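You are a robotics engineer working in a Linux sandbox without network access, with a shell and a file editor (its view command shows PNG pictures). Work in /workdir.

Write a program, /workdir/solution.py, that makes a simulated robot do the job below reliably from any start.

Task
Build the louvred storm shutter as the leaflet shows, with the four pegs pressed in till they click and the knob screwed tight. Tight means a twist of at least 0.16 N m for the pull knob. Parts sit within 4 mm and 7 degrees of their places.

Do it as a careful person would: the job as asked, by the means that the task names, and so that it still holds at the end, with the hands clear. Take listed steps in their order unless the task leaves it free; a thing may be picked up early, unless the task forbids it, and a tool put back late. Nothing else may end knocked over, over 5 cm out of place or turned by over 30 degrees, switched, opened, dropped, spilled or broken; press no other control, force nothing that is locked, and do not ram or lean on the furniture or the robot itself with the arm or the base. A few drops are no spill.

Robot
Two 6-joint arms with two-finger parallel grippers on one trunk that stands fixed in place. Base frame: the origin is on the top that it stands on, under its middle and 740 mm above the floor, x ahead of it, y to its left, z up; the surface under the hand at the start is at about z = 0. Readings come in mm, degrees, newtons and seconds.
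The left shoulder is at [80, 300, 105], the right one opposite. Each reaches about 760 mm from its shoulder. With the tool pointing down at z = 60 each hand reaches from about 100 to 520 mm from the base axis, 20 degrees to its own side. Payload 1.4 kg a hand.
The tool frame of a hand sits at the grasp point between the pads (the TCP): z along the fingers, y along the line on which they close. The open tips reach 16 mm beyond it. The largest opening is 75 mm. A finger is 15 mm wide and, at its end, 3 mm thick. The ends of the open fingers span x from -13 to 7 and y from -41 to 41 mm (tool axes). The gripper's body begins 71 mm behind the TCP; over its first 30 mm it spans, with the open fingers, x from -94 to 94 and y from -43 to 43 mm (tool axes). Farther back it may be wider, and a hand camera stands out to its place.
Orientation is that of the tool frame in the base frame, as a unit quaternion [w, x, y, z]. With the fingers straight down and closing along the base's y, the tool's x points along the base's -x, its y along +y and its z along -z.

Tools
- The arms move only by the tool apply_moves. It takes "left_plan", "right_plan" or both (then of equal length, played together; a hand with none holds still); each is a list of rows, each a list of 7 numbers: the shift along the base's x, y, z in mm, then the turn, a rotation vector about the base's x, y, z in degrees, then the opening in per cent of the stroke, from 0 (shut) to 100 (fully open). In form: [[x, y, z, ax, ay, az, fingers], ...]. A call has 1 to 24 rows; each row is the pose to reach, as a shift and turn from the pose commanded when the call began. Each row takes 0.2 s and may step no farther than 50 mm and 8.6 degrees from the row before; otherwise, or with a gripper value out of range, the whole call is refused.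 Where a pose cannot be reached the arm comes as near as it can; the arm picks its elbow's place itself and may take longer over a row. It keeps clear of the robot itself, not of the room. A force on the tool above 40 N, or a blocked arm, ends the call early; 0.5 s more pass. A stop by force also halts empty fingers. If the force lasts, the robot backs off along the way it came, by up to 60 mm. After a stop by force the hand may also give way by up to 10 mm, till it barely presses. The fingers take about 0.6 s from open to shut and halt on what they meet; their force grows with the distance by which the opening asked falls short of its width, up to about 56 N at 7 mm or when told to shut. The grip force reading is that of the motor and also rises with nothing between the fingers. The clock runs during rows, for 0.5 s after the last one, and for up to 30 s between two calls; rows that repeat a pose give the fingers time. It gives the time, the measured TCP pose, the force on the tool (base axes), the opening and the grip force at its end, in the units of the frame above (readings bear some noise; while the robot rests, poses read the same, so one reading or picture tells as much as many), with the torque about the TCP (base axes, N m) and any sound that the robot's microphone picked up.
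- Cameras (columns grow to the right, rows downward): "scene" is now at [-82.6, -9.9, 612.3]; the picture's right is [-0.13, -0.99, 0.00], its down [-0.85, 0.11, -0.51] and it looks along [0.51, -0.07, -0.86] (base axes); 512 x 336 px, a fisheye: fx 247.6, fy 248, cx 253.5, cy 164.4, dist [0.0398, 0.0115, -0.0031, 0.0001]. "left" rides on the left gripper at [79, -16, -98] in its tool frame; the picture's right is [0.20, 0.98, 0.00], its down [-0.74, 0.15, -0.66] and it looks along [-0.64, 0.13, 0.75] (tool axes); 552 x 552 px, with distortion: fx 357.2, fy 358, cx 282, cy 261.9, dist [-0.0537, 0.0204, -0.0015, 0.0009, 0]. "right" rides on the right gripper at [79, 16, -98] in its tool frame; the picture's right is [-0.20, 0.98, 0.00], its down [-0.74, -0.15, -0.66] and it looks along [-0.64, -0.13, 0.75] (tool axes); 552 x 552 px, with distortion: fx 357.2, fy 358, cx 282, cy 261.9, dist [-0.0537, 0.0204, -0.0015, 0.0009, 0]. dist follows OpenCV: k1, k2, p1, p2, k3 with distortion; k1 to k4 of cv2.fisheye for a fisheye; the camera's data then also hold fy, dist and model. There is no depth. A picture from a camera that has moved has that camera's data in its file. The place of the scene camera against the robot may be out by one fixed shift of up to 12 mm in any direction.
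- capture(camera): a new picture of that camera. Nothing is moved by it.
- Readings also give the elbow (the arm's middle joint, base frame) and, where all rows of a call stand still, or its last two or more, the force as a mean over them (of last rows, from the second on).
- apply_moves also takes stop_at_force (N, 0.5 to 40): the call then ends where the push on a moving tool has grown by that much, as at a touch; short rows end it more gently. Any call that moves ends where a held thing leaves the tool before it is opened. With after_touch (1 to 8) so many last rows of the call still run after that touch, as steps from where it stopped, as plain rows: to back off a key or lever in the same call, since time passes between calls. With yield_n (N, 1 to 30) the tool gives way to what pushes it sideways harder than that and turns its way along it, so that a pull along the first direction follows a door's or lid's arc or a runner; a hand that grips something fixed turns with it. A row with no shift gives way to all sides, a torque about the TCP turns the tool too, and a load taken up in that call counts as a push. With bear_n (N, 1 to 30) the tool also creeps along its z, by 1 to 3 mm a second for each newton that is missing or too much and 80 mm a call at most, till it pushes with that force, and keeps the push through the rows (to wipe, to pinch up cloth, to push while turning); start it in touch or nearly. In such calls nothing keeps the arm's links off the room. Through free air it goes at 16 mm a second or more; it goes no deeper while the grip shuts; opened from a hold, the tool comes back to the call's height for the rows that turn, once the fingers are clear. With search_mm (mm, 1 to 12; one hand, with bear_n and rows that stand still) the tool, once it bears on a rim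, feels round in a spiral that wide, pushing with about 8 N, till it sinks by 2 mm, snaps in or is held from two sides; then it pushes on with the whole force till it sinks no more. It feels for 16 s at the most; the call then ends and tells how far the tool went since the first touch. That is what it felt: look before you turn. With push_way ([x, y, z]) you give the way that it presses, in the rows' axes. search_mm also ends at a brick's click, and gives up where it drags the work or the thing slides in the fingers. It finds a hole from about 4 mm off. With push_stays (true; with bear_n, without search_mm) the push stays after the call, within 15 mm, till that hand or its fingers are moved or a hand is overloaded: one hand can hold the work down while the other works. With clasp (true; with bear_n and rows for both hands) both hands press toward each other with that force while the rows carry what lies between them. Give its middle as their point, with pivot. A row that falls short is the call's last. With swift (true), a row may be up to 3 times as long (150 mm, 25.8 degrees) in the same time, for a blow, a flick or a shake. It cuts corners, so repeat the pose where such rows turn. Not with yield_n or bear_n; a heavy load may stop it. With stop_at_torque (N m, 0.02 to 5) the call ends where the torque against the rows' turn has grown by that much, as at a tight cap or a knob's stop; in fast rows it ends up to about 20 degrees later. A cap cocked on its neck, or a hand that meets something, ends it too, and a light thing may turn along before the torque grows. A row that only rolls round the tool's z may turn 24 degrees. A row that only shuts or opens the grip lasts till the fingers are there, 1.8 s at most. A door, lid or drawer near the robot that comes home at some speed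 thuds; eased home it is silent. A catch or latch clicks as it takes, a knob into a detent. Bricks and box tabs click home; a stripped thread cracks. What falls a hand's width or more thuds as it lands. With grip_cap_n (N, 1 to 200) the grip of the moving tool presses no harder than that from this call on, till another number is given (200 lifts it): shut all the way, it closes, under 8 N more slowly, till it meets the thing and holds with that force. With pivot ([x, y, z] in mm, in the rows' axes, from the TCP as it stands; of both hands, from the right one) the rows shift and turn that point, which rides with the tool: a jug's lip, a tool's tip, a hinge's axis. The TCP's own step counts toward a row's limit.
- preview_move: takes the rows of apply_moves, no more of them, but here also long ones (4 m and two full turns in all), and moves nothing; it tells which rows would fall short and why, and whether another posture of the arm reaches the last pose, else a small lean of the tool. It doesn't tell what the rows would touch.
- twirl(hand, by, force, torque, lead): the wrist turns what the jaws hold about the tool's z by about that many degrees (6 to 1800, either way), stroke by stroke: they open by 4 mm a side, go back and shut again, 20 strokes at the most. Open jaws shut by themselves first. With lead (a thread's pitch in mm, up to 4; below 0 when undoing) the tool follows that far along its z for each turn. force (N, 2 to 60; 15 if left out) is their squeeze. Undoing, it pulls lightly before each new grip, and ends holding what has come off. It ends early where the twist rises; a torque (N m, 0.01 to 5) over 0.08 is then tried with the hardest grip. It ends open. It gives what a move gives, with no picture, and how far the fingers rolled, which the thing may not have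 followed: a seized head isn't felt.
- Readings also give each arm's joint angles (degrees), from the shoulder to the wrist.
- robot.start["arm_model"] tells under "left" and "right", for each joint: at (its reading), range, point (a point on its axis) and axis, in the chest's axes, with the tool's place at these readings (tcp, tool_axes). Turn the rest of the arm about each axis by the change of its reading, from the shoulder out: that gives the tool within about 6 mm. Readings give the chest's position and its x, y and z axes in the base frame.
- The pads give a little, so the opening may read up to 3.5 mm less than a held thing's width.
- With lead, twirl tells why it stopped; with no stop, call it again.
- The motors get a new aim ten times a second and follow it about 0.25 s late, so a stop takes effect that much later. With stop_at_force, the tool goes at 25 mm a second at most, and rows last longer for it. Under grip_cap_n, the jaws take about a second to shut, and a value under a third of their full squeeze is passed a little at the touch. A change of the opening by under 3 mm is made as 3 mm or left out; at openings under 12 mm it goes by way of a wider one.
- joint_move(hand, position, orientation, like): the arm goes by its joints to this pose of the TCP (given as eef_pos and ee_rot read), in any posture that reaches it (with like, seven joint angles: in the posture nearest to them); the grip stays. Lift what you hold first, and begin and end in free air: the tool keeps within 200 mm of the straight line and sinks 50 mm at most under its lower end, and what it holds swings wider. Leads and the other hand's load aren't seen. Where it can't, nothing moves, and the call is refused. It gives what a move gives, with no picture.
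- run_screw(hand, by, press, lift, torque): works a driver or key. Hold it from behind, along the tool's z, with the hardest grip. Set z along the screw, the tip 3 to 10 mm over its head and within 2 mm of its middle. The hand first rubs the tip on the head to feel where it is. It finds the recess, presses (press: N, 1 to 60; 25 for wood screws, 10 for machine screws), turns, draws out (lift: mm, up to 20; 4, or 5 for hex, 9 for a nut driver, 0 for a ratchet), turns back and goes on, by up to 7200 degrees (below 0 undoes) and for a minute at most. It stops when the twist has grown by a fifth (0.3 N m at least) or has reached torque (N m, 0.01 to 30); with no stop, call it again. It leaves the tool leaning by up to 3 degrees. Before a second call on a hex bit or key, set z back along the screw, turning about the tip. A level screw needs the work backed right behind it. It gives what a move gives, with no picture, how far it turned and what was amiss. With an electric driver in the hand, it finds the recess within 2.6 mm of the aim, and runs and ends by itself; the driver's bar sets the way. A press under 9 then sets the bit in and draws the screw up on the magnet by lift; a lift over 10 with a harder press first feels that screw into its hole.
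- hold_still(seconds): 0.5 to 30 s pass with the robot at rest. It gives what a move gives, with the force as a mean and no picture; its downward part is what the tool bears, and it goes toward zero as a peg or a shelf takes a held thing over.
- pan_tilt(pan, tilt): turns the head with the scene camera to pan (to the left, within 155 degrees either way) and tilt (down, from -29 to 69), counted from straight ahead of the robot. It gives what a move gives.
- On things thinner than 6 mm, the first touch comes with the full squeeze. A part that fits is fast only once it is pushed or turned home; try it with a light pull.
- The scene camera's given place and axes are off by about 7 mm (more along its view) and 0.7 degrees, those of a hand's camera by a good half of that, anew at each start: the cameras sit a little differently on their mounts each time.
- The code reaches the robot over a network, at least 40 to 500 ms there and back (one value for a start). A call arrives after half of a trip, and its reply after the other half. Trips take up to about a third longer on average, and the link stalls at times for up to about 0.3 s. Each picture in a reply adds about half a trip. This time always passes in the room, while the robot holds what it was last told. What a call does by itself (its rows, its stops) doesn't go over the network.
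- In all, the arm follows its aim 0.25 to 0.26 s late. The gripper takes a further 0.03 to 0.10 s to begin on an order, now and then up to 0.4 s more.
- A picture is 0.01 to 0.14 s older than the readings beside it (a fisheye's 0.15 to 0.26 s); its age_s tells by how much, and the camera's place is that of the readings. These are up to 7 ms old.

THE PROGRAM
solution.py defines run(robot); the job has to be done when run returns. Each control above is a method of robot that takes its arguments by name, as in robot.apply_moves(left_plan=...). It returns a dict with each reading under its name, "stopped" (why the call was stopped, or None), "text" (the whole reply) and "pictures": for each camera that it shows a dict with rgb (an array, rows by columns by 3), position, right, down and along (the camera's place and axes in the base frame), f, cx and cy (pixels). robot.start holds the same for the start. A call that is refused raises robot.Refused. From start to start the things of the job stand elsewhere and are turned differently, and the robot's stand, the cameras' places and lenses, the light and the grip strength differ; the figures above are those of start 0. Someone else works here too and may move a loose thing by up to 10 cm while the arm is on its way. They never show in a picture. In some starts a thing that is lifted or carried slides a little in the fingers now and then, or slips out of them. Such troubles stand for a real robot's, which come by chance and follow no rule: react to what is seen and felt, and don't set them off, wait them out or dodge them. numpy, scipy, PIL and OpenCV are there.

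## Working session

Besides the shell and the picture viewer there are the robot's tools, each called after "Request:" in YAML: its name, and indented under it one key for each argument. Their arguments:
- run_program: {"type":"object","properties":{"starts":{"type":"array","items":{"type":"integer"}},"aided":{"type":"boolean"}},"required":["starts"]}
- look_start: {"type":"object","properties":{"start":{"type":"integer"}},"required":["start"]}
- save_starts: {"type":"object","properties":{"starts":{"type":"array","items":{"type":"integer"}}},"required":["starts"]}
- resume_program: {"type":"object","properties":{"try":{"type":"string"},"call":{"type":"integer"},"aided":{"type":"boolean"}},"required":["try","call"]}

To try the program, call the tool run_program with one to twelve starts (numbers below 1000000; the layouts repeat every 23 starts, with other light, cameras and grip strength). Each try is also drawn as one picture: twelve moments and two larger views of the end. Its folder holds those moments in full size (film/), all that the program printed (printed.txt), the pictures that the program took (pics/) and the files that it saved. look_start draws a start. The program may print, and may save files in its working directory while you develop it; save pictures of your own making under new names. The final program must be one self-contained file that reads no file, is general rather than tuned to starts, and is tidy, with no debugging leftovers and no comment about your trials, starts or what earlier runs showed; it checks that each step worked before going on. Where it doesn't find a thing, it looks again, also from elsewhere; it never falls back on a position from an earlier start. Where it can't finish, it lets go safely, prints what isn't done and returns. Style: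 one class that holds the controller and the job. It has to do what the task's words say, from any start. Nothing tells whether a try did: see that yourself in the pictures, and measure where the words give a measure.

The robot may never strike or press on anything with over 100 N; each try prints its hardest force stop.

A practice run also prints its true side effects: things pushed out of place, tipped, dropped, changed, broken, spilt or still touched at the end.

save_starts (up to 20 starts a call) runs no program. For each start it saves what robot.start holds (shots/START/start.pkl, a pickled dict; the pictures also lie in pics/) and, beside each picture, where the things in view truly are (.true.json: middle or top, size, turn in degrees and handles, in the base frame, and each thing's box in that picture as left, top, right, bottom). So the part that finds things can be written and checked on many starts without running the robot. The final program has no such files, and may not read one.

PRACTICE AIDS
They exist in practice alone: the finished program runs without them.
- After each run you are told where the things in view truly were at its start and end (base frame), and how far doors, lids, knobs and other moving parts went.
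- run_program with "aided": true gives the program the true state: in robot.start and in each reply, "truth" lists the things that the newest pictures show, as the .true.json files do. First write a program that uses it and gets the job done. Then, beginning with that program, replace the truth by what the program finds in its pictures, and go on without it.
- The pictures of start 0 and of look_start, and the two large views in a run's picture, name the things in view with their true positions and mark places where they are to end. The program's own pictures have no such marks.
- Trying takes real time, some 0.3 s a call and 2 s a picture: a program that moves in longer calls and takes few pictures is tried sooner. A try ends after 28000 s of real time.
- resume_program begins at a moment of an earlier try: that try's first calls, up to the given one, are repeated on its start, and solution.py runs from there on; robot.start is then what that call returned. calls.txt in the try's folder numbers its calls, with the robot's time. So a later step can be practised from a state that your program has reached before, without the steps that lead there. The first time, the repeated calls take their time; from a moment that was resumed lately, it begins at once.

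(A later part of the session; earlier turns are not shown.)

```bash
cd /workdir/dev; cat p3_things.py p4_arm.py
```

```text
# ---------------------------------------------------------------- the parts and the gripper

RAIL_TOP, COMB_TOP, COMB_FLOOR, STUD_TOP = 49.4, 41.6, 6.3, 59.0
SLOT_PITCH, SLOT_LEAN = 34.0, 40.0
PEG_HOLES = [np.array([89.25 * a, 136.2 * b, COMB_TOP]) for a in (1, -1) for b in (1, -1)]
CAMERA_MOUNT = pose_of([78.6, 16.3, -97.9], [-0.203, 0.9792, 0], [-0.6432, -0.1333, 0.754])


def frame_solids():
    """The frame, its origin on the bench under its middle, its left end towards y."""
    def wall(slot, outline):
        return [(y - SLOT_PITCH * slot, z) for y, z in outline]

    upper = [(121.3, COMB_FLOOR - 0.01), (95.8, 36.7), (94.1, COMB_TOP)]
    lower = [(111.9, COMB_FLOOR - 0.01), (84.3, 39.2), (78.6, COMB_TOP)]
    teeth = [upper + [(149, 6), (149, COMB_TOP)], wall(6, lower) + [(-149, 6), (-149, COMB_TOP)]]
    teeth += [wall(slot, lower) + wall(slot + 1, upper) for slot in range(6)]
    solids = []
    for s in (1, -1):
        comb = [s * 78.3, s * 101]
        solids += [box([s * 100.4, s * 115], [-170, 170], [0, RAIL_TOP]),
                   box([-115, 115], [s * 148.5, s * 170], [0, RAIL_TOP]), box(comb, [-149, 149], [0, COMB_FLOOR])]
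        solids += [prism(tooth, comb) for tooth in teeth]
    return solids


def gripper_solids(hand, width):
    """Fingers, carriage and body in the tool's frame; the left gripper mirrors the right one."""
    waist = [[-28.4, 0.8, -11.8], [6.7, 0.75, -11.8], [6.7, 7.5, -11.8], [-22.4, 4.8, -11.8]]
    tip = waist + [[6.7, 0, 15], [-4.2, 0, 15], [6.7, 2.8, 15], [-4.2, 2.8, 15], [-17, 0.05, 1]]
    solids = [box([-20, 6.7], np.array([-23.1, 35.4]) - width / 2, [-64, -70]), box([-94, 0], [-44, 37], [-70.8, -100])]
    for s, thick, top in ((1, 26.1, -62.2), (-1, 23.1, -65)):
        root = waist + [[6.7, 22.9, -48.6], [6.7, thick, -56.6], [6.7, thick, top], [6.7, 4.1, top],
                        [-62.3, 3.15, -48.8], [-72.3, 4.65, top], [-30, thick - 2, top]]
        solids += [(np.array(piece) + Y * width / 2) * [1, s, 1] for piece in (tip, root)]
    return [solid * [1, -SIDE[hand], 1] for solid in solids]


def nominal_mount(hand):
    return CAMERA_MOUNT if hand == "right" else np.diag([1, -1, 1, 1.0]) @ CAMERA_MOUNT @ np.diag([-1, 1, 1, 1.0])


TIP_CORNERS = np.array([[6.7, 0, 15], [-4.2, 0, 15], [-17, 0, 1]])
PAD = np.array([0, 0, 9.0])


class Grasp:
    """A way to hold a part: the tool's pose in the part's frame, the width held, and what speaks against it."""

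    def __init__(self, pose, width, cost=0.0, final=True):
        self.pose, self.width, self.cost, self.final = pose, width, cost, final
        self.opening = width + 18


def pinches(spot, down, along, depth, width, pitches, best=0, cost=0.0, final=False):
    """Grasps that reach depth beyond spot, the camera towards along and raised by each pitch.

    Only a final grasp serves to put the part in its seat; the others serve to turn it or pass it on.
    """
    grasps = []
    for pitch in pitches:
        c, s = math.cos(math.radians(pitch)), math.sin(math.radians(pitch))
        T = pose_of(spot, along * c - down * s, down * c + along * s) @ shift(-PAD)
        T = shift(down * (depth - ((apply(T, TIP_CORNERS) - spot) @ down).max())) @ T
        grasps.append(Grasp(T, width, cost + (pitch - best) ** 2 / 500, final))
    return grasps


class Kind(Shape):
    """A kind of thing to be found: how many there are, and the poses in which one can lie on the bench.

    A part also has the turns that leave it looking the same, and its grasps.
    """

    def __init__(self, name, count, colour, solids, rests=(np.eye(4),), turns=(np.eye(4),), grasps=(), **options):
        super().__init__(colour, solids, **options)
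        self.name, self.count, self.turns, self.grasps = name, count, np.array(turns), grasps
        self.rests = [shift(-Z * apply(T, self.corners)[:, 2].min()) @ T for T in rests]
        self.round = len(turns) > 4


FLIPS, ROLLS = [np.eye(4), turn(X * 180), turn(Y * 180), turn(Z * 180)], fan(Z, range(0, 360, 15))
FRAME = Kind("frame", 1, "teal", frame_solids(), step=4.0, holes=[(hole, 4.4, 1) for hole in PEG_HOLES])
SLAT = Kind("slat", 7, "white", [box([-98.5, 98.5], [-3, 3], [-20.5, 20.5])], [turn(X * 90)], FLIPS,
            pinches(np.array([43.5, 0, 20.5]), -Z, X, 16, 6, range(-50, 31, 10), -5, final=True)
            + pinches(np.array([43.5, 3, 0]), -Y, X, 5, 41, range(-45, 31, 15)))
STRIP = Kind("cover strip", 2, "yellow", [box([-147, 147], [-10.2, 10.2], [-6.1, 6.1])], fan(X, (0, 90)), FLIPS,
             pinches(np.array([85, 0, 6]), -Z, X, 5.5, 20, range(-30, 31, 10), final=True)
             + pinches(np.array([45, 0, 6]), -Z, X, 10, 20, range(-45, 31, 15))
             + pinches(np.array([45, 10, 0]), -Y, X, 14, 12, range(-45, 31, 15)),
             holes=[(np.array([x, 0, 6.1 * up]), 4.5, up) for x in (-136.2, 136.2) for up in (1, -1)])
PEG = Kind("peg", 4, "brown", [lathe([(8, -7.6), (8, 5), (5.5, 8)]), lathe([(2.6, -33), (4, -29.3), (4, -7)])],
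           fan(Y, (-90, 180)), ROLLS,
           pinches(np.array([8, 0, -1]), -X, -Z, 15, 16, (30, 35), 35, final=True)
           + pinches(np.array([8, 0, -1]), -X, Z, 15, 16, (-40, -45, -50), -40, final=True)
           + pinches(np.array([8, 0, -1]), -X, -Z, 15, 16, range(-50, 21, 10))
           + pinches(np.array([8, 0, -1]), -X, Z, 15, 16, range(-30, 31, 10))
           + pinches(np.array([8, 0, -12.5]), -X, Y, 15, 41, range(-50, 31, 10), cost=1.5)
           + pinches(np.array([8, 0, -12.5]), -X, -Y, 15, 41, range(-50, 31, 10), cost=1.5),
           step=1.5, enough=12)
KNOB = Kind("knob", 1, "yellow", [lathe([(14, -0.2), (14, 10), (8.6, 14)]), lathe([(9, -14), (9, 0.5)])],
            fan(Y, (0, -90, 180)), ROLLS,
            pinches(np.array([0, 0, 5]), -Z, X, 7, 28, (0,), final=True)
            + pinches(np.array([0, 0, 5]), -Z, X, 10, 28, range(-55, 46, 10), cost=0.3)
            + pinches(np.array([0, 0, 5]), Z, X, 7.5, 28, range(-45, 41, 15), cost=0.3),
            step=1.5, enough=15)
PARTS = SLAT, STRIP, PEG, KNOB
RACK_SLOTS = [shift([0, 31 * n, 28.5]) for n in range(-3, 4)]
RACK = Kind("rack of slats", 1, "white", [apply(slot, SLAT.corners) for slot in RACK_SLOTS], step=4.0)
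RACK.rests = [np.eye(4)]
BLOCK = Kind("peg block", 1, "pale", [box([-95, 95], [-25, 25], [0, 22])])
REST = Kind("rest", 1, "pale", [box([x - 8, x + 8], [-50, 50], [0, 14]) for x in (-90, 90)]
            + [box([-90, 90], [-8, 8], [0, 10])])
LEAFLET = Kind("leaflet", 1, "white", [prism([(0.577 * z, z), (0.577 * (z + 53), z + 53), (190, z), (190, z + 53)],
                                             [-210, 210]) for z in range(0, 265, 53)], step=10.0)
HOLDER = Shape("pale", [box([-70, 70], [-111, 111], [0, 22])])
BATTENS = Shape("pale", [box([s * 115, s * 131], [-95, 95], [0, 20]) for s in (1, -1)]
                + [box([-65, 65], [s * 170, s * 186], [0, 20]) for s in (1, -1)], 100.0)
STUD = Shape("dark", [box([-4, 4], [155, 163], [RAIL_TOP, STUD_TOP])])
WALL = Shape("wood", [box([-900, 900], [-100, 0], [0, 900])], 1000.0)
TRUNK = Shape("dark", [box([-120, 40], [-58, 58], [0, 700])]
              + [box([-8, 128], [y - 68, y + 68], [0, 88]) for y in (-300, 300)]
              + [box([10, 110], [y - 114, y + 114], [0, 34]) for y in (-300, 300)], 100.0)

CELL = 2.0
MAP = np.stack(np.meshgrid(np.arange(-80, 780, CELL), np.arange(-1100, 1100, CELL), 0, indexing="ij"), -1)[:, :, 0]


# ---------------------------------------------------------------- what is known of an arm and of the room

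FINGER_BALLS = np.array(
    [[x, r, z, r] for x, z, r in (
        (5.3, 13.6, 1.4), (1.2, 13.6, 1.4), (-3.4, 13.6, 1.4), (4.6, 7, 2.1), (-2, 7, 2.1), (-9, 7, 1.8), (4, 0, 2.7),
        (-6, 0, 2.5), (-15, 0, 2), (3.3, -9, 3.5), (-10, -9, 3.1), (-22.5, -9, 2.8), (1.2, -20, 5.5), (-14, -20, 4.5),
        (-31, -21, 4), (-1.5, -32, 8), (-22, -32, 6), (-44, -35, 5.5), (-4.5, -46, 11), (-28, -46, 9), (-57, -45, 7),
        (-6, -58, 13), (-35, -58, 11), (-71, -54, 9))] + [[-89, y, -57, 5] for y in (7, 18)])
BODY_BALLS = np.array([[x, y, -87, 17] for x in (-16, -47, -78) for y in (-28, 0, 28)]
                      + [[-44, 0, z, 38] for z in (-118, -145, -172)]
                      + [[15, 4, -117, 11], [48, 10, -112, 11], [86, 17, -107, 19]], float)
TOOL_BALLS = 2 * len(FINGER_BALLS) + len(BODY_BALLS)
LINK_BALLS = [(4, 3, 0.5, 36), (4, 3, 1, 38), (3, 2, 0.2, 34), (3, 2, 0.4, 34), (3, 2, 0.6, 36), (3, 2, 0.8, 42),
              (3, 2, 1, 50), (2, 1, 0.25, 42), (2, 1, 0.5, 40), (2, 1, 0.75, 40), (2, 1, 1, 48)]


def gravity_torques(hand, q):
    """The torque (N m) that the arm's weight puts on each joint."""
    T, points, axes = arm_chain(hand, q)
    centres = np.vstack([(points[1:4] + points[2:5]) / 2, points[4], apply(T, [0, 0, -110])])
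    weights = np.triu(np.ones((6, 5)), -1) * [1.2, 1.0, 0.45, 0.4, 0.9] * -9.81e-3
    moments = weights @ centres - weights.sum(1)[:, None] * points
    return (cross(moments, Z) * axes).sum(1)


def tool_balls(hand, width, T):
    """Balls (x, y, z, radius) that fill the gripper at the pose T."""
    finger = FINGER_BALLS + [0, width / 2, 0, 0]
    balls = np.vstack([finger, finger * [1, -1, 1, 1], BODY_BALLS * [1, -SIDE[hand], 1, 1]])
    balls[:, :3] = apply(T, balls[:, :3])
    return balls


def between(balls, others):
    """The least gap between two sets of balls."""
    return float((cdist(balls[:, :3], others[:, :3]) - balls[:, 3:] - others[:, 3]).min())


class Thing:
    """Something on the bench: its shape, where it is taken to be, and whether a hand's camera saw it there."""

    def __init__(self, shape, pose):
        self.shape, self.pose, self.sure = shape, pose, False

    def lowest(self):
        return apply(self.pose, self.shape.corners)[:, 2].min()

    def doubt(self, mm):
        """The covariance of its pose if its points may be off by about so much, but not off the bench."""
        squares = self.shape.corners ** 2
        levers = np.sqrt((squares.sum(1)[:, None] - squares).max(0))
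        doubt = spread(self.pose, mm, np.degrees(0.6 * mm / levers))
        if self.lowest() < 1.5 and self.shape.round:
            doubt[2, 2] = 0.1
        return doubt


class Arm:
    """An arm's readings, command and load, with running estimates of its friction and of its errors.

    The errors are the state of a Kalman filter, six numbers each: joint offsets, a share of them that
    changes with posture, the joints' give under gravity, the step of the base and the step of the tool.
    """
    SPREADS = np.array([[1.5] * 6, [0.12] * 6, [0.01, 0.08, 0.08, 0.25, 0.3, 0.1], [10, 10, 5, 1, 1, 1],
                        [1, 1, 1, 0.3, 0.3, 0.3]])
    FRICTION = np.array([0.46, 0.45, 1.0, 1.45, 1.25, 1.0])
    SAG = np.array([0, -0.17, -0.17, 0, 0, 0])
    STIFFNESS = np.array([80.0, 80.0, 80.0, 10.0, 10.0, 10.0])
    BACKLASH = np.array([0.18, 0.06, 0.04, 0.06, 0.08, 0.06])

    def __init__(self, hand):
        self.hand, self.mount = hand, nominal_mount(hand)
        self.errors, self.doubt = np.zeros((5, 6)), np.diag(self.SPREADS.ravel() ** 2)
        self.errors[2, 3:5] = 0.55
        self.base = self.tool = np.eye(4)
        self.q = self.aim = self.load = self.hold = self.grasp = None
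        self.way, self.extra_lag = np.zeros(6), np.zeros((2, 6))
        self.width = self.opening = 75.0
        self.aim_known, self.barred, self.views = False, [], []

    def read(self, q, width):
        moved = np.abs(q - (q if self.q is None else self.q)).sum()
        if moved > 0.3:
            keep = np.ones((5, 6))
            keep[1] = 0.8 * math.exp(-moved / 60)
            self.errors *= keep
            self.doubt *= np.outer(keep, keep)
            self.doubt += np.diag(((1 - keep ** 2) * self.SPREADS ** 2).ravel())
        self.q, self.width = q, width
        self.carry()

    def carry(self):
        if self.load:
            self.load.pose = self.pose() @ self.hold

    def bend(self, q):
        offset, drift, give = self.errors[:3]
        return offset + drift + give * gravity_torques(self.hand, q + offset) - self.BACKLASH * self.way

    def pose(self):
        return self.base @ forward(self.hand, self.q + self.bend(self.q)) @ self.tool

    def joints(self, T, rough=False):
        """The readings at which the tool truly has this pose; rough ones can be had for an array of poses."""
        q = joints_for(self.hand, inverse(self.base) @ T @ inverse(self.tool))
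        return q - (self.errors[0] if rough or np.isnan(q).any() else self.bend(q - self.errors[0]))

    def slopes(self, point):
        """The step, about this point, that the tool makes for one unit of each error."""
        T = self.pose()
        J = jacobian(self.hand, self.q + self.errors[0])
        return carried(point - T[:3, 3]) @ np.hstack([
            J, J, J * gravity_torques(self.hand, self.q), carried(T[:3, 3] - arm_base(self.hand)),
            np.kron(np.eye(2), T[:3, :3])])

    def correct(self, change):
        self.errors += change.reshape(5, 6)
        self.base = nudged(shift(arm_base(self.hand)), self.errors[3]) @ shift(-arm_base(self.hand))
        self.tool = nudged(np.eye(4), self.errors[4])
        self.carry()

    def lag(self, q, way):
        """By how much each joint's command has to lead it when it turns that way."""
        friction = self.FRICTION + [0, 0.115 * abs(gravity_torques(self.hand, q)[1]), 0, 0, 0, 0]
        return self.SAG + way * (friction + np.where(way > 0, *self.extra_lag))

    def learn_lag(self, goal, moving):
        short = np.clip((goal - self.q) * self.way, -0.4, 0.4) * moving
        self.extra_lag += 0.55 * short * np.array([self.way > 0, self.way < 0])
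        self.extra_lag = np.clip(self.extra_lag, -0.6 * self.FRICTION, 0.9 * self.FRICTION)

    def balls(self, q, width, load=None):
        """Balls (x, y, z, radius) that fill the gripper, the arm and, last, the load (shape, pose in hand)."""
        T, points, _ = arm_chain(self.hand, q + self.errors[0] + self.errors[1])
        balls = [tool_balls(self.hand, width, T @ self.tool),
                 [[*(points[a] + (points[b] - points[a]) * f), r] for a, b, f, r in LINK_BALLS]]
        if load:
            outline = apply(T @ self.tool @ load[1], load[0].points[::1 + len(load[0].points) // 30])
            balls.append(np.column_stack([outline, np.zeros(len(outline))]))
        balls = np.vstack(balls)
        balls[:, :3] = apply(self.base, balls[:, :3])
        return balls

    def cargo(self):
        return self.load and (self.load.shape, self.hold)


class Room:
    """The obstacles that one arm has to mind: boxes round things, the bench, and balls of the other arm."""

    def __init__(self, arm, things, balls=None):
        boxes = [(inverse(thing.pose), low, high) for thing in things for low, high in thing.shape.boxes]
        self.axes = np.vstack([T[:3, :3] for T, _, _ in boxes]).T
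        self.middles = np.concatenate([(low + high) / 2 - T[:3, 3] for T, low, high in boxes])
        self.halves = np.concatenate([(high - low) / 2 for _, low, high in boxes])
        self.arm, self.other = arm, balls

    def distances(self, points):
        """From each point to the nearest box; below zero within one."""
        beyond = (np.abs(points @ self.axes - self.middles) - self.halves).reshape(len(points), -1, 3)
        return (np.sqrt((np.maximum(beyond, 0) ** 2).sum(2)) + np.minimum(beyond.max(2), 0)).min(1)

    def clearance(self, q, width, load=None):
        """The least gap round the arm at these joint angles; the fingertips may brush the bench."""
        balls = self.arm.balls(q, width, load)
        arm_end = TOOL_BALLS + len(LINK_BALLS)
        own, moving = balls[arm_end - 3:arm_end], np.delete(balls, range(TOOL_BALLS, arm_end), 0)
        free = np.delete(balls, [arm_end - 2, arm_end - 1], 0)
        heights, fingers = free[:, 2] - free[:, 3], 2 * len(FINGER_BALLS)
        gap = min((self.distances(free[:, :3]) - free[:, 3]).min(), 4 * (heights[:fingers].min() + 2),
                  heights[fingers:].min(), between(moving, own) - 20)
        return gap if self.other is None else min(gap, between(balls, self.other) - 12)
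```

```bash
cd /workdir/dev; cat p5_motion.py
```

```text
# ---------------------------------------------------------------- the controller and the job

class Setback(Exception):
    """A step did not work out; the job takes stock and has another go."""


class Place:
    """Where a part is taken or let go: its equivalent poses there, and the shift that lifts it away."""

    def __init__(self, kind, pose, away=60 * Z):
        if kind.round and abs(pose[2, 2]) < 0.9:
            pose = pose_of(pose[:3, 3], Z, pose[:3, 2] * [1, 1, 0])
        elif kind.round:
            pose = pose_of(pose[:3, 3], X, pose[2, 2] * Z)
        self.kind, self.pose, self.poses, self.away = kind, pose, pose @ kind.turns, away


class Seat(Place):
    """Where a part belongs (home); it is let go so many millimetres short of that."""

    def __init__(self, name, kind, home, up, short, lift):
        super().__init__(kind, shift(up * short) @ home, up * lift)
        self.name, self.home, self.up, self.part = name, home, up, None


class ShutterBuilder:
    """Finds the parts, moves the arms and builds the shutter."""

    def __init__(self, robot):
        self.robot, self.random = robot, np.random.default_rng(0)
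        self.arms = [Arm(hand) for hand in HANDS]
        self.things, self.seats = [Thing(TRUNK, np.eye(4))], []
        self.frame, self.bench, self.last_seen = None, np.ones(MAP.shape[:2], bool), {}
        self.balances, self.grippers, self.slots = {}, {}, []
        self.pans, self.scene_error = itertools.cycle((0, -20, 15)), 0.0
        self.take_readings(robot.start)

    # ------------------------------------------------------------ moving

    def take_readings(self, reply):
        for arm in self.arms:
            arm.read(np.delete(reply[arm.hand + "_joint angles"], 2), reply[arm.hand + "_width"])
        return reply

    def other(self, arm):
        return self.arms[arm is self.arms[0]]

    def reset_aim(self, arm):
        """Makes the arm's command known exactly, by sending it to where it is."""
        arm.aim = forward(arm.hand, arm.q + arm.lag(arm.q, np.zeros(6)))
        x, y, z, w = Rotation.from_matrix(arm.aim[:3, :3]).as_quat().tolist()
        try:
            self.take_readings(self.robot.joint_move(hand=arm.hand, position=arm.aim[:3, 3].tolist(),
                                                     orientation=[w, x, y, z], like=np.insert(arm.q, 2, 0).tolist()))
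            arm.aim_known = True
        except self.robot.Refused:
            pass

    def play(self, arm, aims, **options):
        """Commands these joint angles, one set a row, and gives the last reply."""
        poses = [forward(arm.hand, q) for q in aims]
        while poses:
            steps = [gap(arm.aim, T) for T in poses[:24]]
            steps = list(itertools.takewhile(lambda step: length(step[3:]) < 110, steps))
            rows = [[*step.tolist(), arm.opening / 0.75] for step in steps]
            reply = self.take_readings(self.robot.apply_moves(**{arm.hand + "_plan": rows}, **options))
            arm.aim, poses = poses[len(rows) - 1], poses[len(rows):]
            if reply["stopped"] or "out of reach" in reply["text"]:
                arm.aim, arm.aim_known = forward(arm.hand, arm.q), False
                arm.barred.append(arm.q)
                raise Setback(f"the {arm.hand} arm was stopped: {reply['stopped'] or 'out of reach'}")
        return reply

    def sweep(self, arm, aims, pace=1.0, **options):
        """Eases the command along these joint angles; at pace 1 the rows are as long as they may be."""
        aims = [joints_for(arm.hand, arm.aim), *aims]
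        fine = np.vstack([aims[0]] + [np.linspace(a, b, int(np.abs(b - a).max() / 2) + 2)[1:]
                                      for a, b in zip(aims, aims[1:])])
        poses = [forward(arm.hand, q) for q in fine]
        sizes = [max(length(step[:3]) / 44, length(step[3:]) / 7) for step in map(gap, poses, poses[1:])]
        progress = np.cumsum([0, *np.maximum(sizes, np.abs(np.diff(fine, axis=0)).max(1) / 9) + 1e-6])
        t = np.linspace(0, 1, math.ceil(1.5 * progress[-1] / pace) + 1)[1:]
        at = progress[-1] * np.append(t * t * (3 - 2 * t), 1)
        return self.play(arm, np.column_stack([np.interp(at, progress, column) for column in fine.T]), **options)

    def follow(self, arm, path, pace=1.0, free=True):
        """Takes the joints through the path, each one commanded ahead by its friction."""
        aims, last = [], arm.q
        lead = joints_for(arm.hand, arm.aim) - arm.q
        for q in path:
            moving = np.abs(q - last) > 0.07
            arm.way = np.where(moving, np.sign(q - last), arm.way)
            lead, last = np.where(moving, arm.lag(q, arm.way), lead), np.where(moving, q, last)
            aims.append(last + lead)
        reply = self.sweep(arm, aims, pace)
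        if free:
            arm.learn_lag(path[-1], moving)
        return reply

    def glide(self, arm, goal, pace=0.3, free=True):
        """Takes the tool along a straight line."""
        start = arm.pose()
        step = gap(start, goal)
        count = math.ceil(max(length(step[:3]) / 4, length(step[3:]) / 1.5, 1))
        path = [arm.joints(nudged(start, step * (n + 1) / count)) for n in range(count)]
        if min(map(joint_room, path)) < min(1.0, joint_room(arm.q) - 1):
            raise Setback(f"the {arm.hand} arm cannot reach")
        return self.follow(arm, path, pace, free)

    def settle(self, arm, goal, tolerance=0.8):
        """Brings the tool to within so many millimetres of the goal; a degree counts as three of them."""
        for _ in range(6):
            step = gap(arm.pose(), goal)
            if max(length(step[:3]), 3 * length(step[3:])) < tolerance:
                return True
            self.glide(arm, goal, 0.5)
        return False

    def grip(self, arm, opening, **options):
        """Sets the fingers' opening (mm), with the joints' commands slack so that the arm stays put."""
        arm.opening = opening
        self.play(arm, [arm.q + arm.lag(arm.q, np.zeros(6))] * 4, **options)

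    # ------------------------------------------------------------ finding ways

    def room(self, arm, without=(), alone=False):
        loads = [each.load for each in self.arms]
        other = self.other(arm)
        balls = None if alone else other.balls(other.q, other.width, other.cargo())
        return Room(arm, [thing for thing in self.things if thing not in loads and thing not in without], balls)

    def route(self, arm, goal, room):
        """Joint angles that lead to the goal well clear of everything, or None."""
        width, load, ends = arm.opening if not arm.load else arm.width, arm.cargo(), (arm.q, goal)
        tight = [(forward(arm.hand, q)[:3, 3], room.clearance(q, width, load)) for q in ends]
        weights = np.array([1.0, 1.0, 0.8, 0.45, 0.4, 0.3])

        def clear(a, b):
            for q in np.linspace(a, b, int(np.abs((b - a) * weights).sum() / 2.5) + 2)[1:]:
                place = forward(arm.hand, q)[:3, 3]
                if joint_room(q) < min(4, joint_room(a), joint_room(b)) - 0.5:
                    return False
                eased = [(length(place - end), end[2], clearance) for end, clearance in tight]
                if place[2] < min(110, *(z + 0.3 * far - 6 for far, z, _ in eased)):
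                    return False
                if room.clearance(q, width, load) < min(30, *(gap + 0.15 * far - 4 for far, _, gap in eased)):
                    return False
            return True

        nodes = [*ends] + [q - np.array(lift) for q in ends
                           for lift in ([0, 7, 0, 0, 0, 0], [0, 18, 0, -8, 0, 0], [0, 35, -8, -20, 0, 0])]
        nodes += [np.array([q[0], -40, 115, 65, 90, roll]) for q in ends for roll in (arm.q[5], goal[5])]
        for _ in range(30):
            nodes.append(arm.q + (goal - arm.q) * self.random.uniform(size=6)
                         + self.random.normal([0, -20, 0, 0, 0, 0], [15, 15, 20, 20, 20, 20]))
        nodes = np.array(nodes[:2] + [q for q in nodes[2:] if joint_room(q) > 4])
        costs = cdist(nodes * weights, nodes * weights) + 3
        path = cheapest_path(costs, lambda a, b: costs[a, b] if clear(nodes[a], nodes[b]) else math.inf, 300)
        return None if path is None else nodes[path[1:]]

    def travel(self, arm, goal, together=False):
        """Takes the arm to these joint angles; the other arm makes way unless the two work together."""
        if joint_room(goal) < 1:
            raise Setback(f"the {arm.hand} arm cannot reach")
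        if not together:
            self.make_way(arm, goal)
        path = self.route(arm, goal, self.room(arm))
        if path is None and not together:
            self.park(self.other(arm), [arm.q, goal])
            path = self.route(arm, goal, self.room(arm))
        if path is None:
            raise Setback(f"the {arm.hand} arm finds no free way")
        self.follow(arm, path, free=arm.aim_known)
        if not arm.aim_known:
            self.reset_aim(arm)

    def apart(self, arm, postures, other_q):
        """The least distance between the arm in these postures and the other arm in that one."""
        other = self.other(arm)
        mine = np.vstack([arm.balls(q, arm.width, arm.cargo()) for q in postures])
        return between(mine, other.balls(other_q, other.width, other.cargo()))

    def make_way(self, arm, goal):
        if self.apart(arm, [goal], self.other(arm).q) < 80:
            self.park(self.other(arm), [arm.q, goal])

    def park(self, arm, postures=()):
        """Folds the arm up, out of the way of the other one in these postures."""
        for azimuth in (0, -35, -70, 35):
            goal = np.array([azimuth, -40, 115, 65, 90, 0.0])
            if not len(postures) or self.apart(self.other(arm), postures, goal) > 80:
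                path = self.route(arm, goal, self.room(arm))
                if path is not None:
                    self.follow(arm, path)
                    return

    def ease(self, arm, tools):
        """For an array of tool poses: how awkward they are by the joints' limits and the bench alone; inf if barred."""
        q = arm.joints(tools, rough=True)
        body = tool_balls(arm.hand, 30, np.eye(4))
        body = body[body[:, 2] < -50]
        height = (tools[..., 2, :3] @ body[:, :3].T + tools[..., 2, 3:] - body[:, 3]).min(-1)
        slack = np.where((height > 0) & (tools[..., 2, 2] < 0), joint_room(q), 0)
        return np.where(slack > 4, 15 / np.maximum(slack, 1) + (q[..., 5] / 150) ** 2, np.inf)

    def effort(self, arm, room, T, aways, width):
        """How awkward it is to work at the tool pose T and to leave by these shifts; inf where it cannot be done."""
        tools = np.array([shift(away) @ T for away in (np.zeros(3), *aways)])
        awkward = self.ease(arm, tools).max()
        if awkward == math.inf:
            return math.inf
        postures = arm.joints(tools, rough=True)
        clearance = min(room.clearance(q, width) for q in postures)
        if clearance < -2:
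            return math.inf
        barred = sum(6 * math.exp(-length(postures[0] - q) / 20) for q in arm.barred)
        return awkward + (2 / (1 + clearance) if clearance > 0 else 2 - 3 * clearance) + barred
```

```bash
cd /workdir/dev; cat p6_seeing.py
```

```text
    # ------------------------------------------------------------ measuring with the hands' cameras

    def gripper(self, arm):
        key = arm.hand, round(arm.width)
        if key not in self.grippers:
            self.grippers[key] = Shape("dark", gripper_solids(*key), 2.0)
        return self.grippers[key]

    def photograph(self, arm):
        data = self.robot.capture(camera=arm.hand)["pictures"][arm.hand]
        picture = Picture(data, arm.pose() @ arm.mount, self.balances.get(arm.hand))
        self.balances[arm.hand] = picture.balance
        return picture

    def find_mount(self, arm, picture):
        """Places the camera on its gripper by the fingers' outline, the camera's place being the better known."""
        mount = picture.pose = nominal_mount(arm.hand)
        lever = carried(-mount[:3, 3])
        doubt = lever @ spread(mount, 4, 0.3) @ lever.T
        starts = np.vstack([np.zeros(3), 6 * np.eye(3), -6 * np.eye(3)])
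        fits = [picture.fit(self.gripper(arm), np.eye(4), doubt, reach=30, start=shift(s)) for s in starts]
        best = max(fits, key=lambda fit: fit.count)
        best = picture.fit(self.gripper(arm), np.eye(4), doubt, reach=6, start=best.pose)
        arm.mount = inverse(best.pose) @ mount
        picture.pose = arm.pose() @ arm.mount
        return best.count > 80

    def screens(self, picture, thing):
        """The shapes and poses of whatever may hide a part of the thing."""
        eye, near = picture.pose[:3, 3], []
        sight = unit(thing.pose[:3, 3] - eye)
        for each in self.things:
            to = each.pose[:3, 3] - eye
            if (each is not thing and each.shape not in (TRUNK, WALL, HOLDER, REST)
                    and length(cross(to, sight)) < each.shape.radius + thing.shape.radius):
                near.append((each.shape, each.pose))
        return near + [(self.gripper(arm), arm.pose()) for arm in self.arms]

    def best_fit(self, picture, thing, doubt, tries=16):
        """Fits the thing from its pose and, while that is poor, from others that the doubt allows."""
        others, scale = self.screens(picture, thing), [1, 1, 1] + [thing.shape.radius / 80] * 3
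        mm = math.sqrt(np.linalg.eigvalsh(doubt * np.outer(scale, scale))[-1])
        pixels = mm * picture.K[0, 0] / length(thing.pose[:3, 3] - picture.pose[:3, 3])
        reach = min(max(2.5 * pixels, 7.0), 30.0)
        fit = picture.fit(thing.shape, thing.pose, doubt, others, reach)
        for _ in range(min(int(pixels / 1.5), tries)):
            if fit.share > 0.8 and fit.count > thing.shape.enough:
                break
            start = nudged(thing.pose, self.random.multivariate_normal(np.zeros(6), doubt))
            fit = max(fit, picture.fit(thing.shape, thing.pose, doubt, others, reach, start), key=Fit.worth)
        return fit

    def measure(self, arm, picture, thing, doubt, share=0.55):
        """Fits the thing in a hand's picture, and divides the correction between it and the arm's errors.

        doubt is the covariance of the thing's own pose. Gives the fit, or None if the thing is not there.
        """
        slopes = arm.slopes(thing.pose[:3, 3]) * (thing is not arm.load)
        total = slopes @ arm.doubt @ slopes.T + doubt
        fit = self.best_fit(picture, thing, total)
        if thing.shape in (SLAT, STRIP) and fit.ends < 0.6:
            along, others = np.append(thing.pose[:3, 0], np.zeros(3)), self.screens(picture, thing)
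            slack = np.outer(along, along) * 15 ** 2
            slid = max((picture.fit(thing.shape, thing.pose, total + slack, others, 12, nudged(fit.pose, along * mm))
                        for mm in (-27, -18, -11, -5, 5, 11, 18, 27)), key=Fit.worth)
            if slid.ends > max(fit.ends + 0.2, 0.45) and slid.worth() > fit.worth():
                fit, doubt, total = slid, doubt + slack, total + slack
        if fit.share < share or fit.count < thing.shape.enough:
            return None
        seen = inverse(picture.pose) @ fit.pose
        for _ in range(2):
            pull = np.linalg.solve(total, gap(thing.pose, picture.pose @ seen))
            if thing is not self.frame:
                thing.pose, thing.sure = nudged(thing.pose, doubt @ pull), True
            for each in self.arms:
                if each.load is thing:
                    each.hold = inverse(each.pose()) @ thing.pose
            arm.correct(-arm.doubt @ slopes.T @ pull)
            picture.pose = arm.pose() @ arm.mount
        gain = fit.evidence @ np.linalg.inv(np.eye(6) + total @ fit.evidence)
        arm.doubt -= arm.doubt @ slopes.T @ gain @ slopes @ arm.doubt
        arm.doubt = (arm.doubt + arm.doubt.T) / 2
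        return fit

    def see_frame(self, arm, picture):
        return self.measure(arm, picture, self.frame, spread(self.frame.pose, 0.15, 0.04))

    def see_load(self, arm, picture):
        """Measures how the load sits in the fingers, between whose pads it can slide and turn."""
        T = arm.pose()
        lever = carried(arm.load.pose[:3, 3] - apply(T, PAD))
        for loose in (1, 4):
            doubt = lever @ spread(T, [2 * loose, 0.3, 2 * loose], [0.6, 2 * loose, 0.4]) @ lever.T
            if self.measure(arm, picture, arm.load, doubt):
                return
        raise Setback(f"the {arm.hand} camera does not make out the {arm.load.shape.name} in the hand")

    def viewpoint(self, arm, points, distance, avoid=()):
        """Joint angles from which the hand's camera has a free view of the points, or None."""
        point = points.mean(0)
        camera = [shift(-Z * distance * far) @ turn(Y * 20) @ shift(-arm.mount[:3, 3]) for far in (1.0, 1.3, 1.7)]
        tools = combined(shift(point), fan(Z, range(0, 360, 30)), fan(Y, (-5, -20, -35, -50, -65)), DOWN,
                         fan(Z, range(0, 360, 45)), camera)
        postures, cameras = arm.joints(tools, rough=True), tools @ arm.mount
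        sights, local = point - cameras[:, :3, 3], (points - cameras[:, None, :3, 3]) @ cameras[:, :3, :3]
        far, outside = np.linalg.norm(sights, axis=1), np.abs(local[..., :2] / local[..., 2:] + [0, 0.35]) - [0.65, 0.3]
        costs = (4 * far / distance + 4 * sights[:, 2] / far + np.linalg.norm(postures - arm.q, axis=1) / 100
                 + 10 * np.maximum(outside, 0).max((1, 2)))
        for used in avoid:
            costs += 3 * np.exp(-np.linalg.norm(postures - used, axis=1) / 50)
        usable, room = np.flatnonzero(joint_room(postures) > 8), self.room(arm, alone=True)
        big = [thing for thing in self.things if thing.shape in (LEAFLET, TRUNK, FRAME)]
        for n in usable[np.argsort(costs[usable])][:200]:
            if (all(thing.shape.hit(thing.pose, point - sights[n], sights[n:n + 1] / far[n])[0][0] > far[n] - 3
                    for thing in big) and room.clearance(postures[n], arm.width, arm.cargo()) > 35):
                return postures[n]
        return None

    def calibrate(self, arm):
        """Learns the camera's mount and the arm's errors from several views of the frame."""
        used, good, mounted = [], 0, False
        for distance in (300, 230, 260, 200, 330, 280, 240):
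            goal = self.viewpoint(arm, self.frame.pose[None, :3, 3] + RAIL_TOP * Z, distance, used)
            if goal is None:
                continue
            used.append(goal)
            self.travel(arm, goal)
            picture = self.photograph(arm)
            mounted = mounted or self.find_mount(arm, picture)
            good += mounted and self.see_frame(arm, picture) is not None
            if good == 3:
                return
        raise Setback(f"the {arm.hand} camera does not make out the frame")

    # ------------------------------------------------------------ finding things

    def all_of(self, kind):
        return [thing for thing in self.things if thing.shape is kind]

    def loose(self, kind):
        """The known parts of a kind that are neither in their seats nor in a hand."""
        taken = [seat.part for seat in self.seats] + [arm.load for arm in self.arms]
        return [part for part in self.all_of(kind) if part not in taken]

    def forget(self, part):
        self.things.remove(part)
        self.last_seen[part.shape] = part.pose[:3, 3]

    def plan_view(self, picture, colour, level):
        """A map of how surely the cells at this height show the colour where no known thing accounts for it."""
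        cells, eye = MAP + level * Z, picture.pose[:3, 3]
        pixels = picture.project(cells)
        shown = picture.shows(pixels, 1) & self.bench & (np.linalg.norm(cells - eye, axis=2) < 3 * (eye[2] - level))
        view = np.where(shown, picture.sample(picture.mask(colour), pixels), np.float32(0.15))
        marked = (view > 0.2) & (colour != "wood")
        balls = np.vstack([arm.balls(arm.q, arm.width)[0 if picture.fisheye else TOOL_BALLS:] for arm in self.arms])
        points, centres = cells[marked], balls[:, :3] - eye
        ahead = (points - eye) @ centres.T / np.linalg.norm(points - eye, axis=1)[:, None]
        covered = ((ahead > 0) & ((centres ** 2).sum(1) - ahead ** 2 < (balls[:, 3] + 3) ** 2)).any(1)
        for thing in self.things:
            if thing.shape in (LEAFLET, TRUNK):
                covered |= picture.hidden(points, [(thing.shape, thing.pose)], 0, 12 if thing.shape is LEAFLET else 25)
            elif thing.shape.colour == colour:
                covered |= picture.hidden(points, [(thing.shape, thing.pose)], -200, 4)
        view[marked] *= ~covered
        return view

    def matches(self, view, kind, rest):
        """For each cell of the map: how well the kind's outline fits there at best, and at which heading."""
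        scores, headings = np.zeros_like(view), np.zeros_like(view)
        x, y, wide, high = cv2.boundingRect(cv2.erode((view > 0.4).astype(np.uint8), np.ones((2, 2))))
        border = int(kind.radius / CELL / 2) + 10
        window = np.s_[max(y - border, 0):y + high + border, max(x - border, 0):x + wide + border]
        for yaw in np.arange(-90, 270 if kind is PEG else 90, max(2.5, 400 / kind.radius)) if wide else ():
            score = cv2.filter2D(view[window], -1, kind.footprint(turn(Z * yaw) @ rest, CELL))
            headings[window][score > scores[window]] = yaw
            scores[window] = np.maximum(scores[window], score)
        return scores, headings

    def make_out(self, arm, picture, kind, place):
        """The part that a hand's picture shows at a place on the map, on the bench or on something; or None."""
        eye, spot, trials = picture.pose[:3, 3], place[:3, 3], []
        rise = (eye - spot) / (eye[2] - spot[2])
        for lift, yaw, rest in itertools.product((0, 14, RAIL_TOP), range(0, 360, 60 if kind is KNOB else 360), kind.rests):
            pose = turn(Z * (yaw + heading(place[:3, 0]))) @ rest
            pose[:3, 3] = spot + rise * (rest[2, 3] + lift - spot[2])
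            thing = Thing(kind, pose)
            doubt = thing.doubt(4 if kind.round else 7)
            doubt[:3, :3] += np.outer(rise, rise) * (8 if lift else 1) ** 2
            fit = self.best_fit(picture, thing, doubt, 3)
            trials.append((fit.worth() * (0.9 if lift else 1), len(trials), thing, doubt, fit))
            if fit.share > 0.8 and fit.count > kind.enough:
                break
        thing, doubt, fit = max(trials)[2:]
        return thing if fit.share > 0.55 and self.measure(arm, picture, thing, doubt) else None

    def spot(self, picture, kind, arm=None):
        """Adds the missing things of a kind that a picture shows: roughly, or closely in one from the arm."""
        if len(self.all_of(kind)) == kind.count:
            return
        rest = kind.rests[0]
        corners = apply(rest, kind.corners)
        level = rest[2, 3] if kind in PARTS else corners[:, 2].max()
        scores, headings = self.matches(self.plan_view(picture, "bright" if kind is RACK else kind.colour, level), kind, rest)
        for _ in range(kind.count + 3):
            cell = np.unravel_index(scores.argmax(), scores.shape)
            if scores[cell] < 0.27 or len(self.all_of(kind)) == kind.count:
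                return
            place = shift(MAP[cell]) @ turn(Z * headings[cell])
            thing = self.make_out(arm, picture, kind, shift(level * Z) @ place) if arm else Thing(kind, place @ rest)
            local, margin = apply(inverse(place), MAP)[..., :2], 8 if arm else 20
            if thing is None:
                scores[np.linalg.norm(local, axis=2) < 4 + kind.radius / 6] = 0
            else:
                thing.score = scores[cell]
                scores[((local > corners.min(0)[:2] - margin) & (local < corners.max(0)[:2] + margin)).all(2)] = 0
                self.things.append(thing)

    def overview(self):
        """A picture of the whole bench from the scene camera, with the arms raised out of its way."""
        for arm in self.arms:
            if self.frame is None:
                self.follow(arm, [arm.q - [0, 20 * (arm.q[1] > 0), 0, 0, 0, 0], RAISED])
            else:
                self.travel(arm, RAISED)
        self.robot.pan_tilt(pan=next(self.pans), tilt=56)
        self.robot.hold_still(seconds=0.5)
        data = self.robot.capture(camera="scene")["pictures"]["scene"]
        return Picture(data, pose_of(data["position"], data["right"], data["along"]))

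    def find_room(self, picture):
        """Finds the bench's ends, with the wall at the right one, and the leaflet that stands at its back."""
        self.things, self.bench = self.things[:1], np.ones_like(self.bench)
        wood = self.plan_view(picture, "wood", 0)[(MAP[:, 0, 0] > 150) & (MAP[:, 0, 0] < 600)].mean(0)
        ends = MAP[0, np.convolve(wood > 0.5, np.ones(9), "same") > 4, 1]
        if len(ends) < 2:
            raise Setback("the bench is not to be seen")
        self.bench = (MAP[..., 1] > ends[0] + 10) & (MAP[..., 1] < ends[-1] - 10)
        self.things.append(Thing(WALL, shift(ends[0] * Y)))
        white = (self.plan_view(picture, "white", 0) > 0.5) & (MAP[..., 0] > 380)
        white = cv2.morphologyEx(white.astype(np.uint8), cv2.MORPH_OPEN, np.ones((5, 5)))
        hulls = [cv2.convexHull(each) for each in cv2.findContours(white, cv2.RETR_EXTERNAL, cv2.CHAIN_APPROX_NONE)[0]]
        if hulls:
            columns, rows = cv2.approxPolyDP(max(hulls, key=cv2.contourArea), 5, True)[:, 0].T
            corners = MAP[rows, columns]
            a, b = max(zip(corners, np.roll(corners, -1, 0)), key=lambda edge: edge[1][1] - edge[0][1])
            if length(b - a) > 250:
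                self.things.append(Thing(LEAFLET, pose_of((a + b) / 2, a - b, Z)))

    def find_frame(self, picture):
        """Places the frame on the bench, and gives by how much the camera has it too high."""
        self.spot(picture, FRAME)
        for frame in self.all_of(FRAME):
            rise = unit(picture.pose[:3, 3] - frame.pose[:3, 3])
            doubt = spread(frame.pose, 6, [0.5, 0.5, 3])
            doubt[:3, :3] += np.outer(rise, rise) * 15 ** 2
            fit = self.best_fit(picture, frame, doubt)
            if fit.share > 0.4:
                self.frame, frame.pose = frame, pose_of(fit.pose[:3, 3] * [1, 1, 0], fit.pose[:3, 0], Z)
                self.things += [Thing(BATTENS, frame.pose), Thing(STUD, frame.pose)]
                return fit.pose[2, 3]
        raise Setback("the frame is not to be seen")

    def survey(self):
        """Finds the room, the frame and whatever else the scene camera shows."""
        picture = self.overview()
        if self.frame is None:
            self.find_room(picture)
            self.scene_error = self.find_frame(picture)
        picture.pose[2, 3] -= self.scene_error
        for kind in (STRIP, PEG, KNOB, BLOCK, REST) + (() if self.slots else (RACK,)):
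            self.spot(picture, kind)

    def unpack(self, rack):
        """Takes note of the single slats in the rack and of their holder."""
        self.things.remove(rack)
        self.slots = [rack.pose @ slot for slot in RACK_SLOTS]
        self.things += [Thing(HOLDER, rack.pose)] + [Thing(SLAT, slot) for slot in self.slots]

    def look_at(self, point, distance, target=None):
        """Looks at a point with a free hand's camera, and brings the things round it up to date."""
        arms = sorted((arm for arm in self.arms if not arm.load), key=lambda arm: length(point - arm_base(arm.hand)))
        points = apply(target.pose, target.shape.boxes.reshape(-1, 3)) if target else point[None]
        for arm in arms:
            goal = self.viewpoint(arm, points, distance, arm.views[-2:])
            if goal is not None:
                break
        else:
            return
        self.travel(arm, goal)
        arm.views.append(goal)
        picture = self.photograph(arm)
        self.see_frame(arm, picture)
        for thing in [thing for kind in (RACK, *PARTS, BLOCK, REST) for thing in self.loose(kind)]:
            middle = thing.pose[None, :3, 3]
            plain = (picture.shows(picture.project(middle), 60)[0] and length(middle - point) < 200
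                     and not picture.hidden(middle + 5 * Z, self.screens(picture, thing), 12, 3)[0])
            if thing is target or plain and (thing.shape.round or thing.shape in (BLOCK, REST)):
                vague = thing.shape in (STRIP, PEG, KNOB) and not thing.sure
                if not vague and self.measure(arm, picture, thing, thing.doubt(3 if thing.sure else 8)):
                    if thing.shape is RACK:
                        self.unpack(thing)
                elif thing.shape not in (BLOCK, REST):
                    self.forget(thing)
        for kind in PARTS if self.slots else PARTS[1:]:
            self.spot(picture, kind, arm)
        for slat in [Thing(SLAT, slot) for slot in self.slots]:
            if (len(self.all_of(SLAT)) < SLAT.count and all(length(gap(slat.pose, each.pose)[:3]) > 15 for each in self.all_of(SLAT))
                    and self.measure(arm, picture, slat, slat.doubt(3))):
                self.things.append(slat)

    def seek(self, kind):
        """Looks for a missing part: where one was last, then from above, then close up all over the bench."""
        known = len(self.loose(kind))
        points = [point + 10 * Z for point in MAP[60:380:95, 50::100][self.bench[60:380:95, 50::100]]]
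        near = self.last_seen.get(kind, self.frame.pose[:3, 3] + 150 * X) * [1, 1, 0] + 10 * Z
        for point in [near, None, near + RAIL_TOP * Z, *sorted(points, key=lambda point: length(point - near))]:
            if point is None:
                self.survey()
            else:
                self.look_at(point, 280)
            if len(self.loose(kind)) > known:
                return
        raise Setback(f"a {kind.name} is nowhere to be seen")
```

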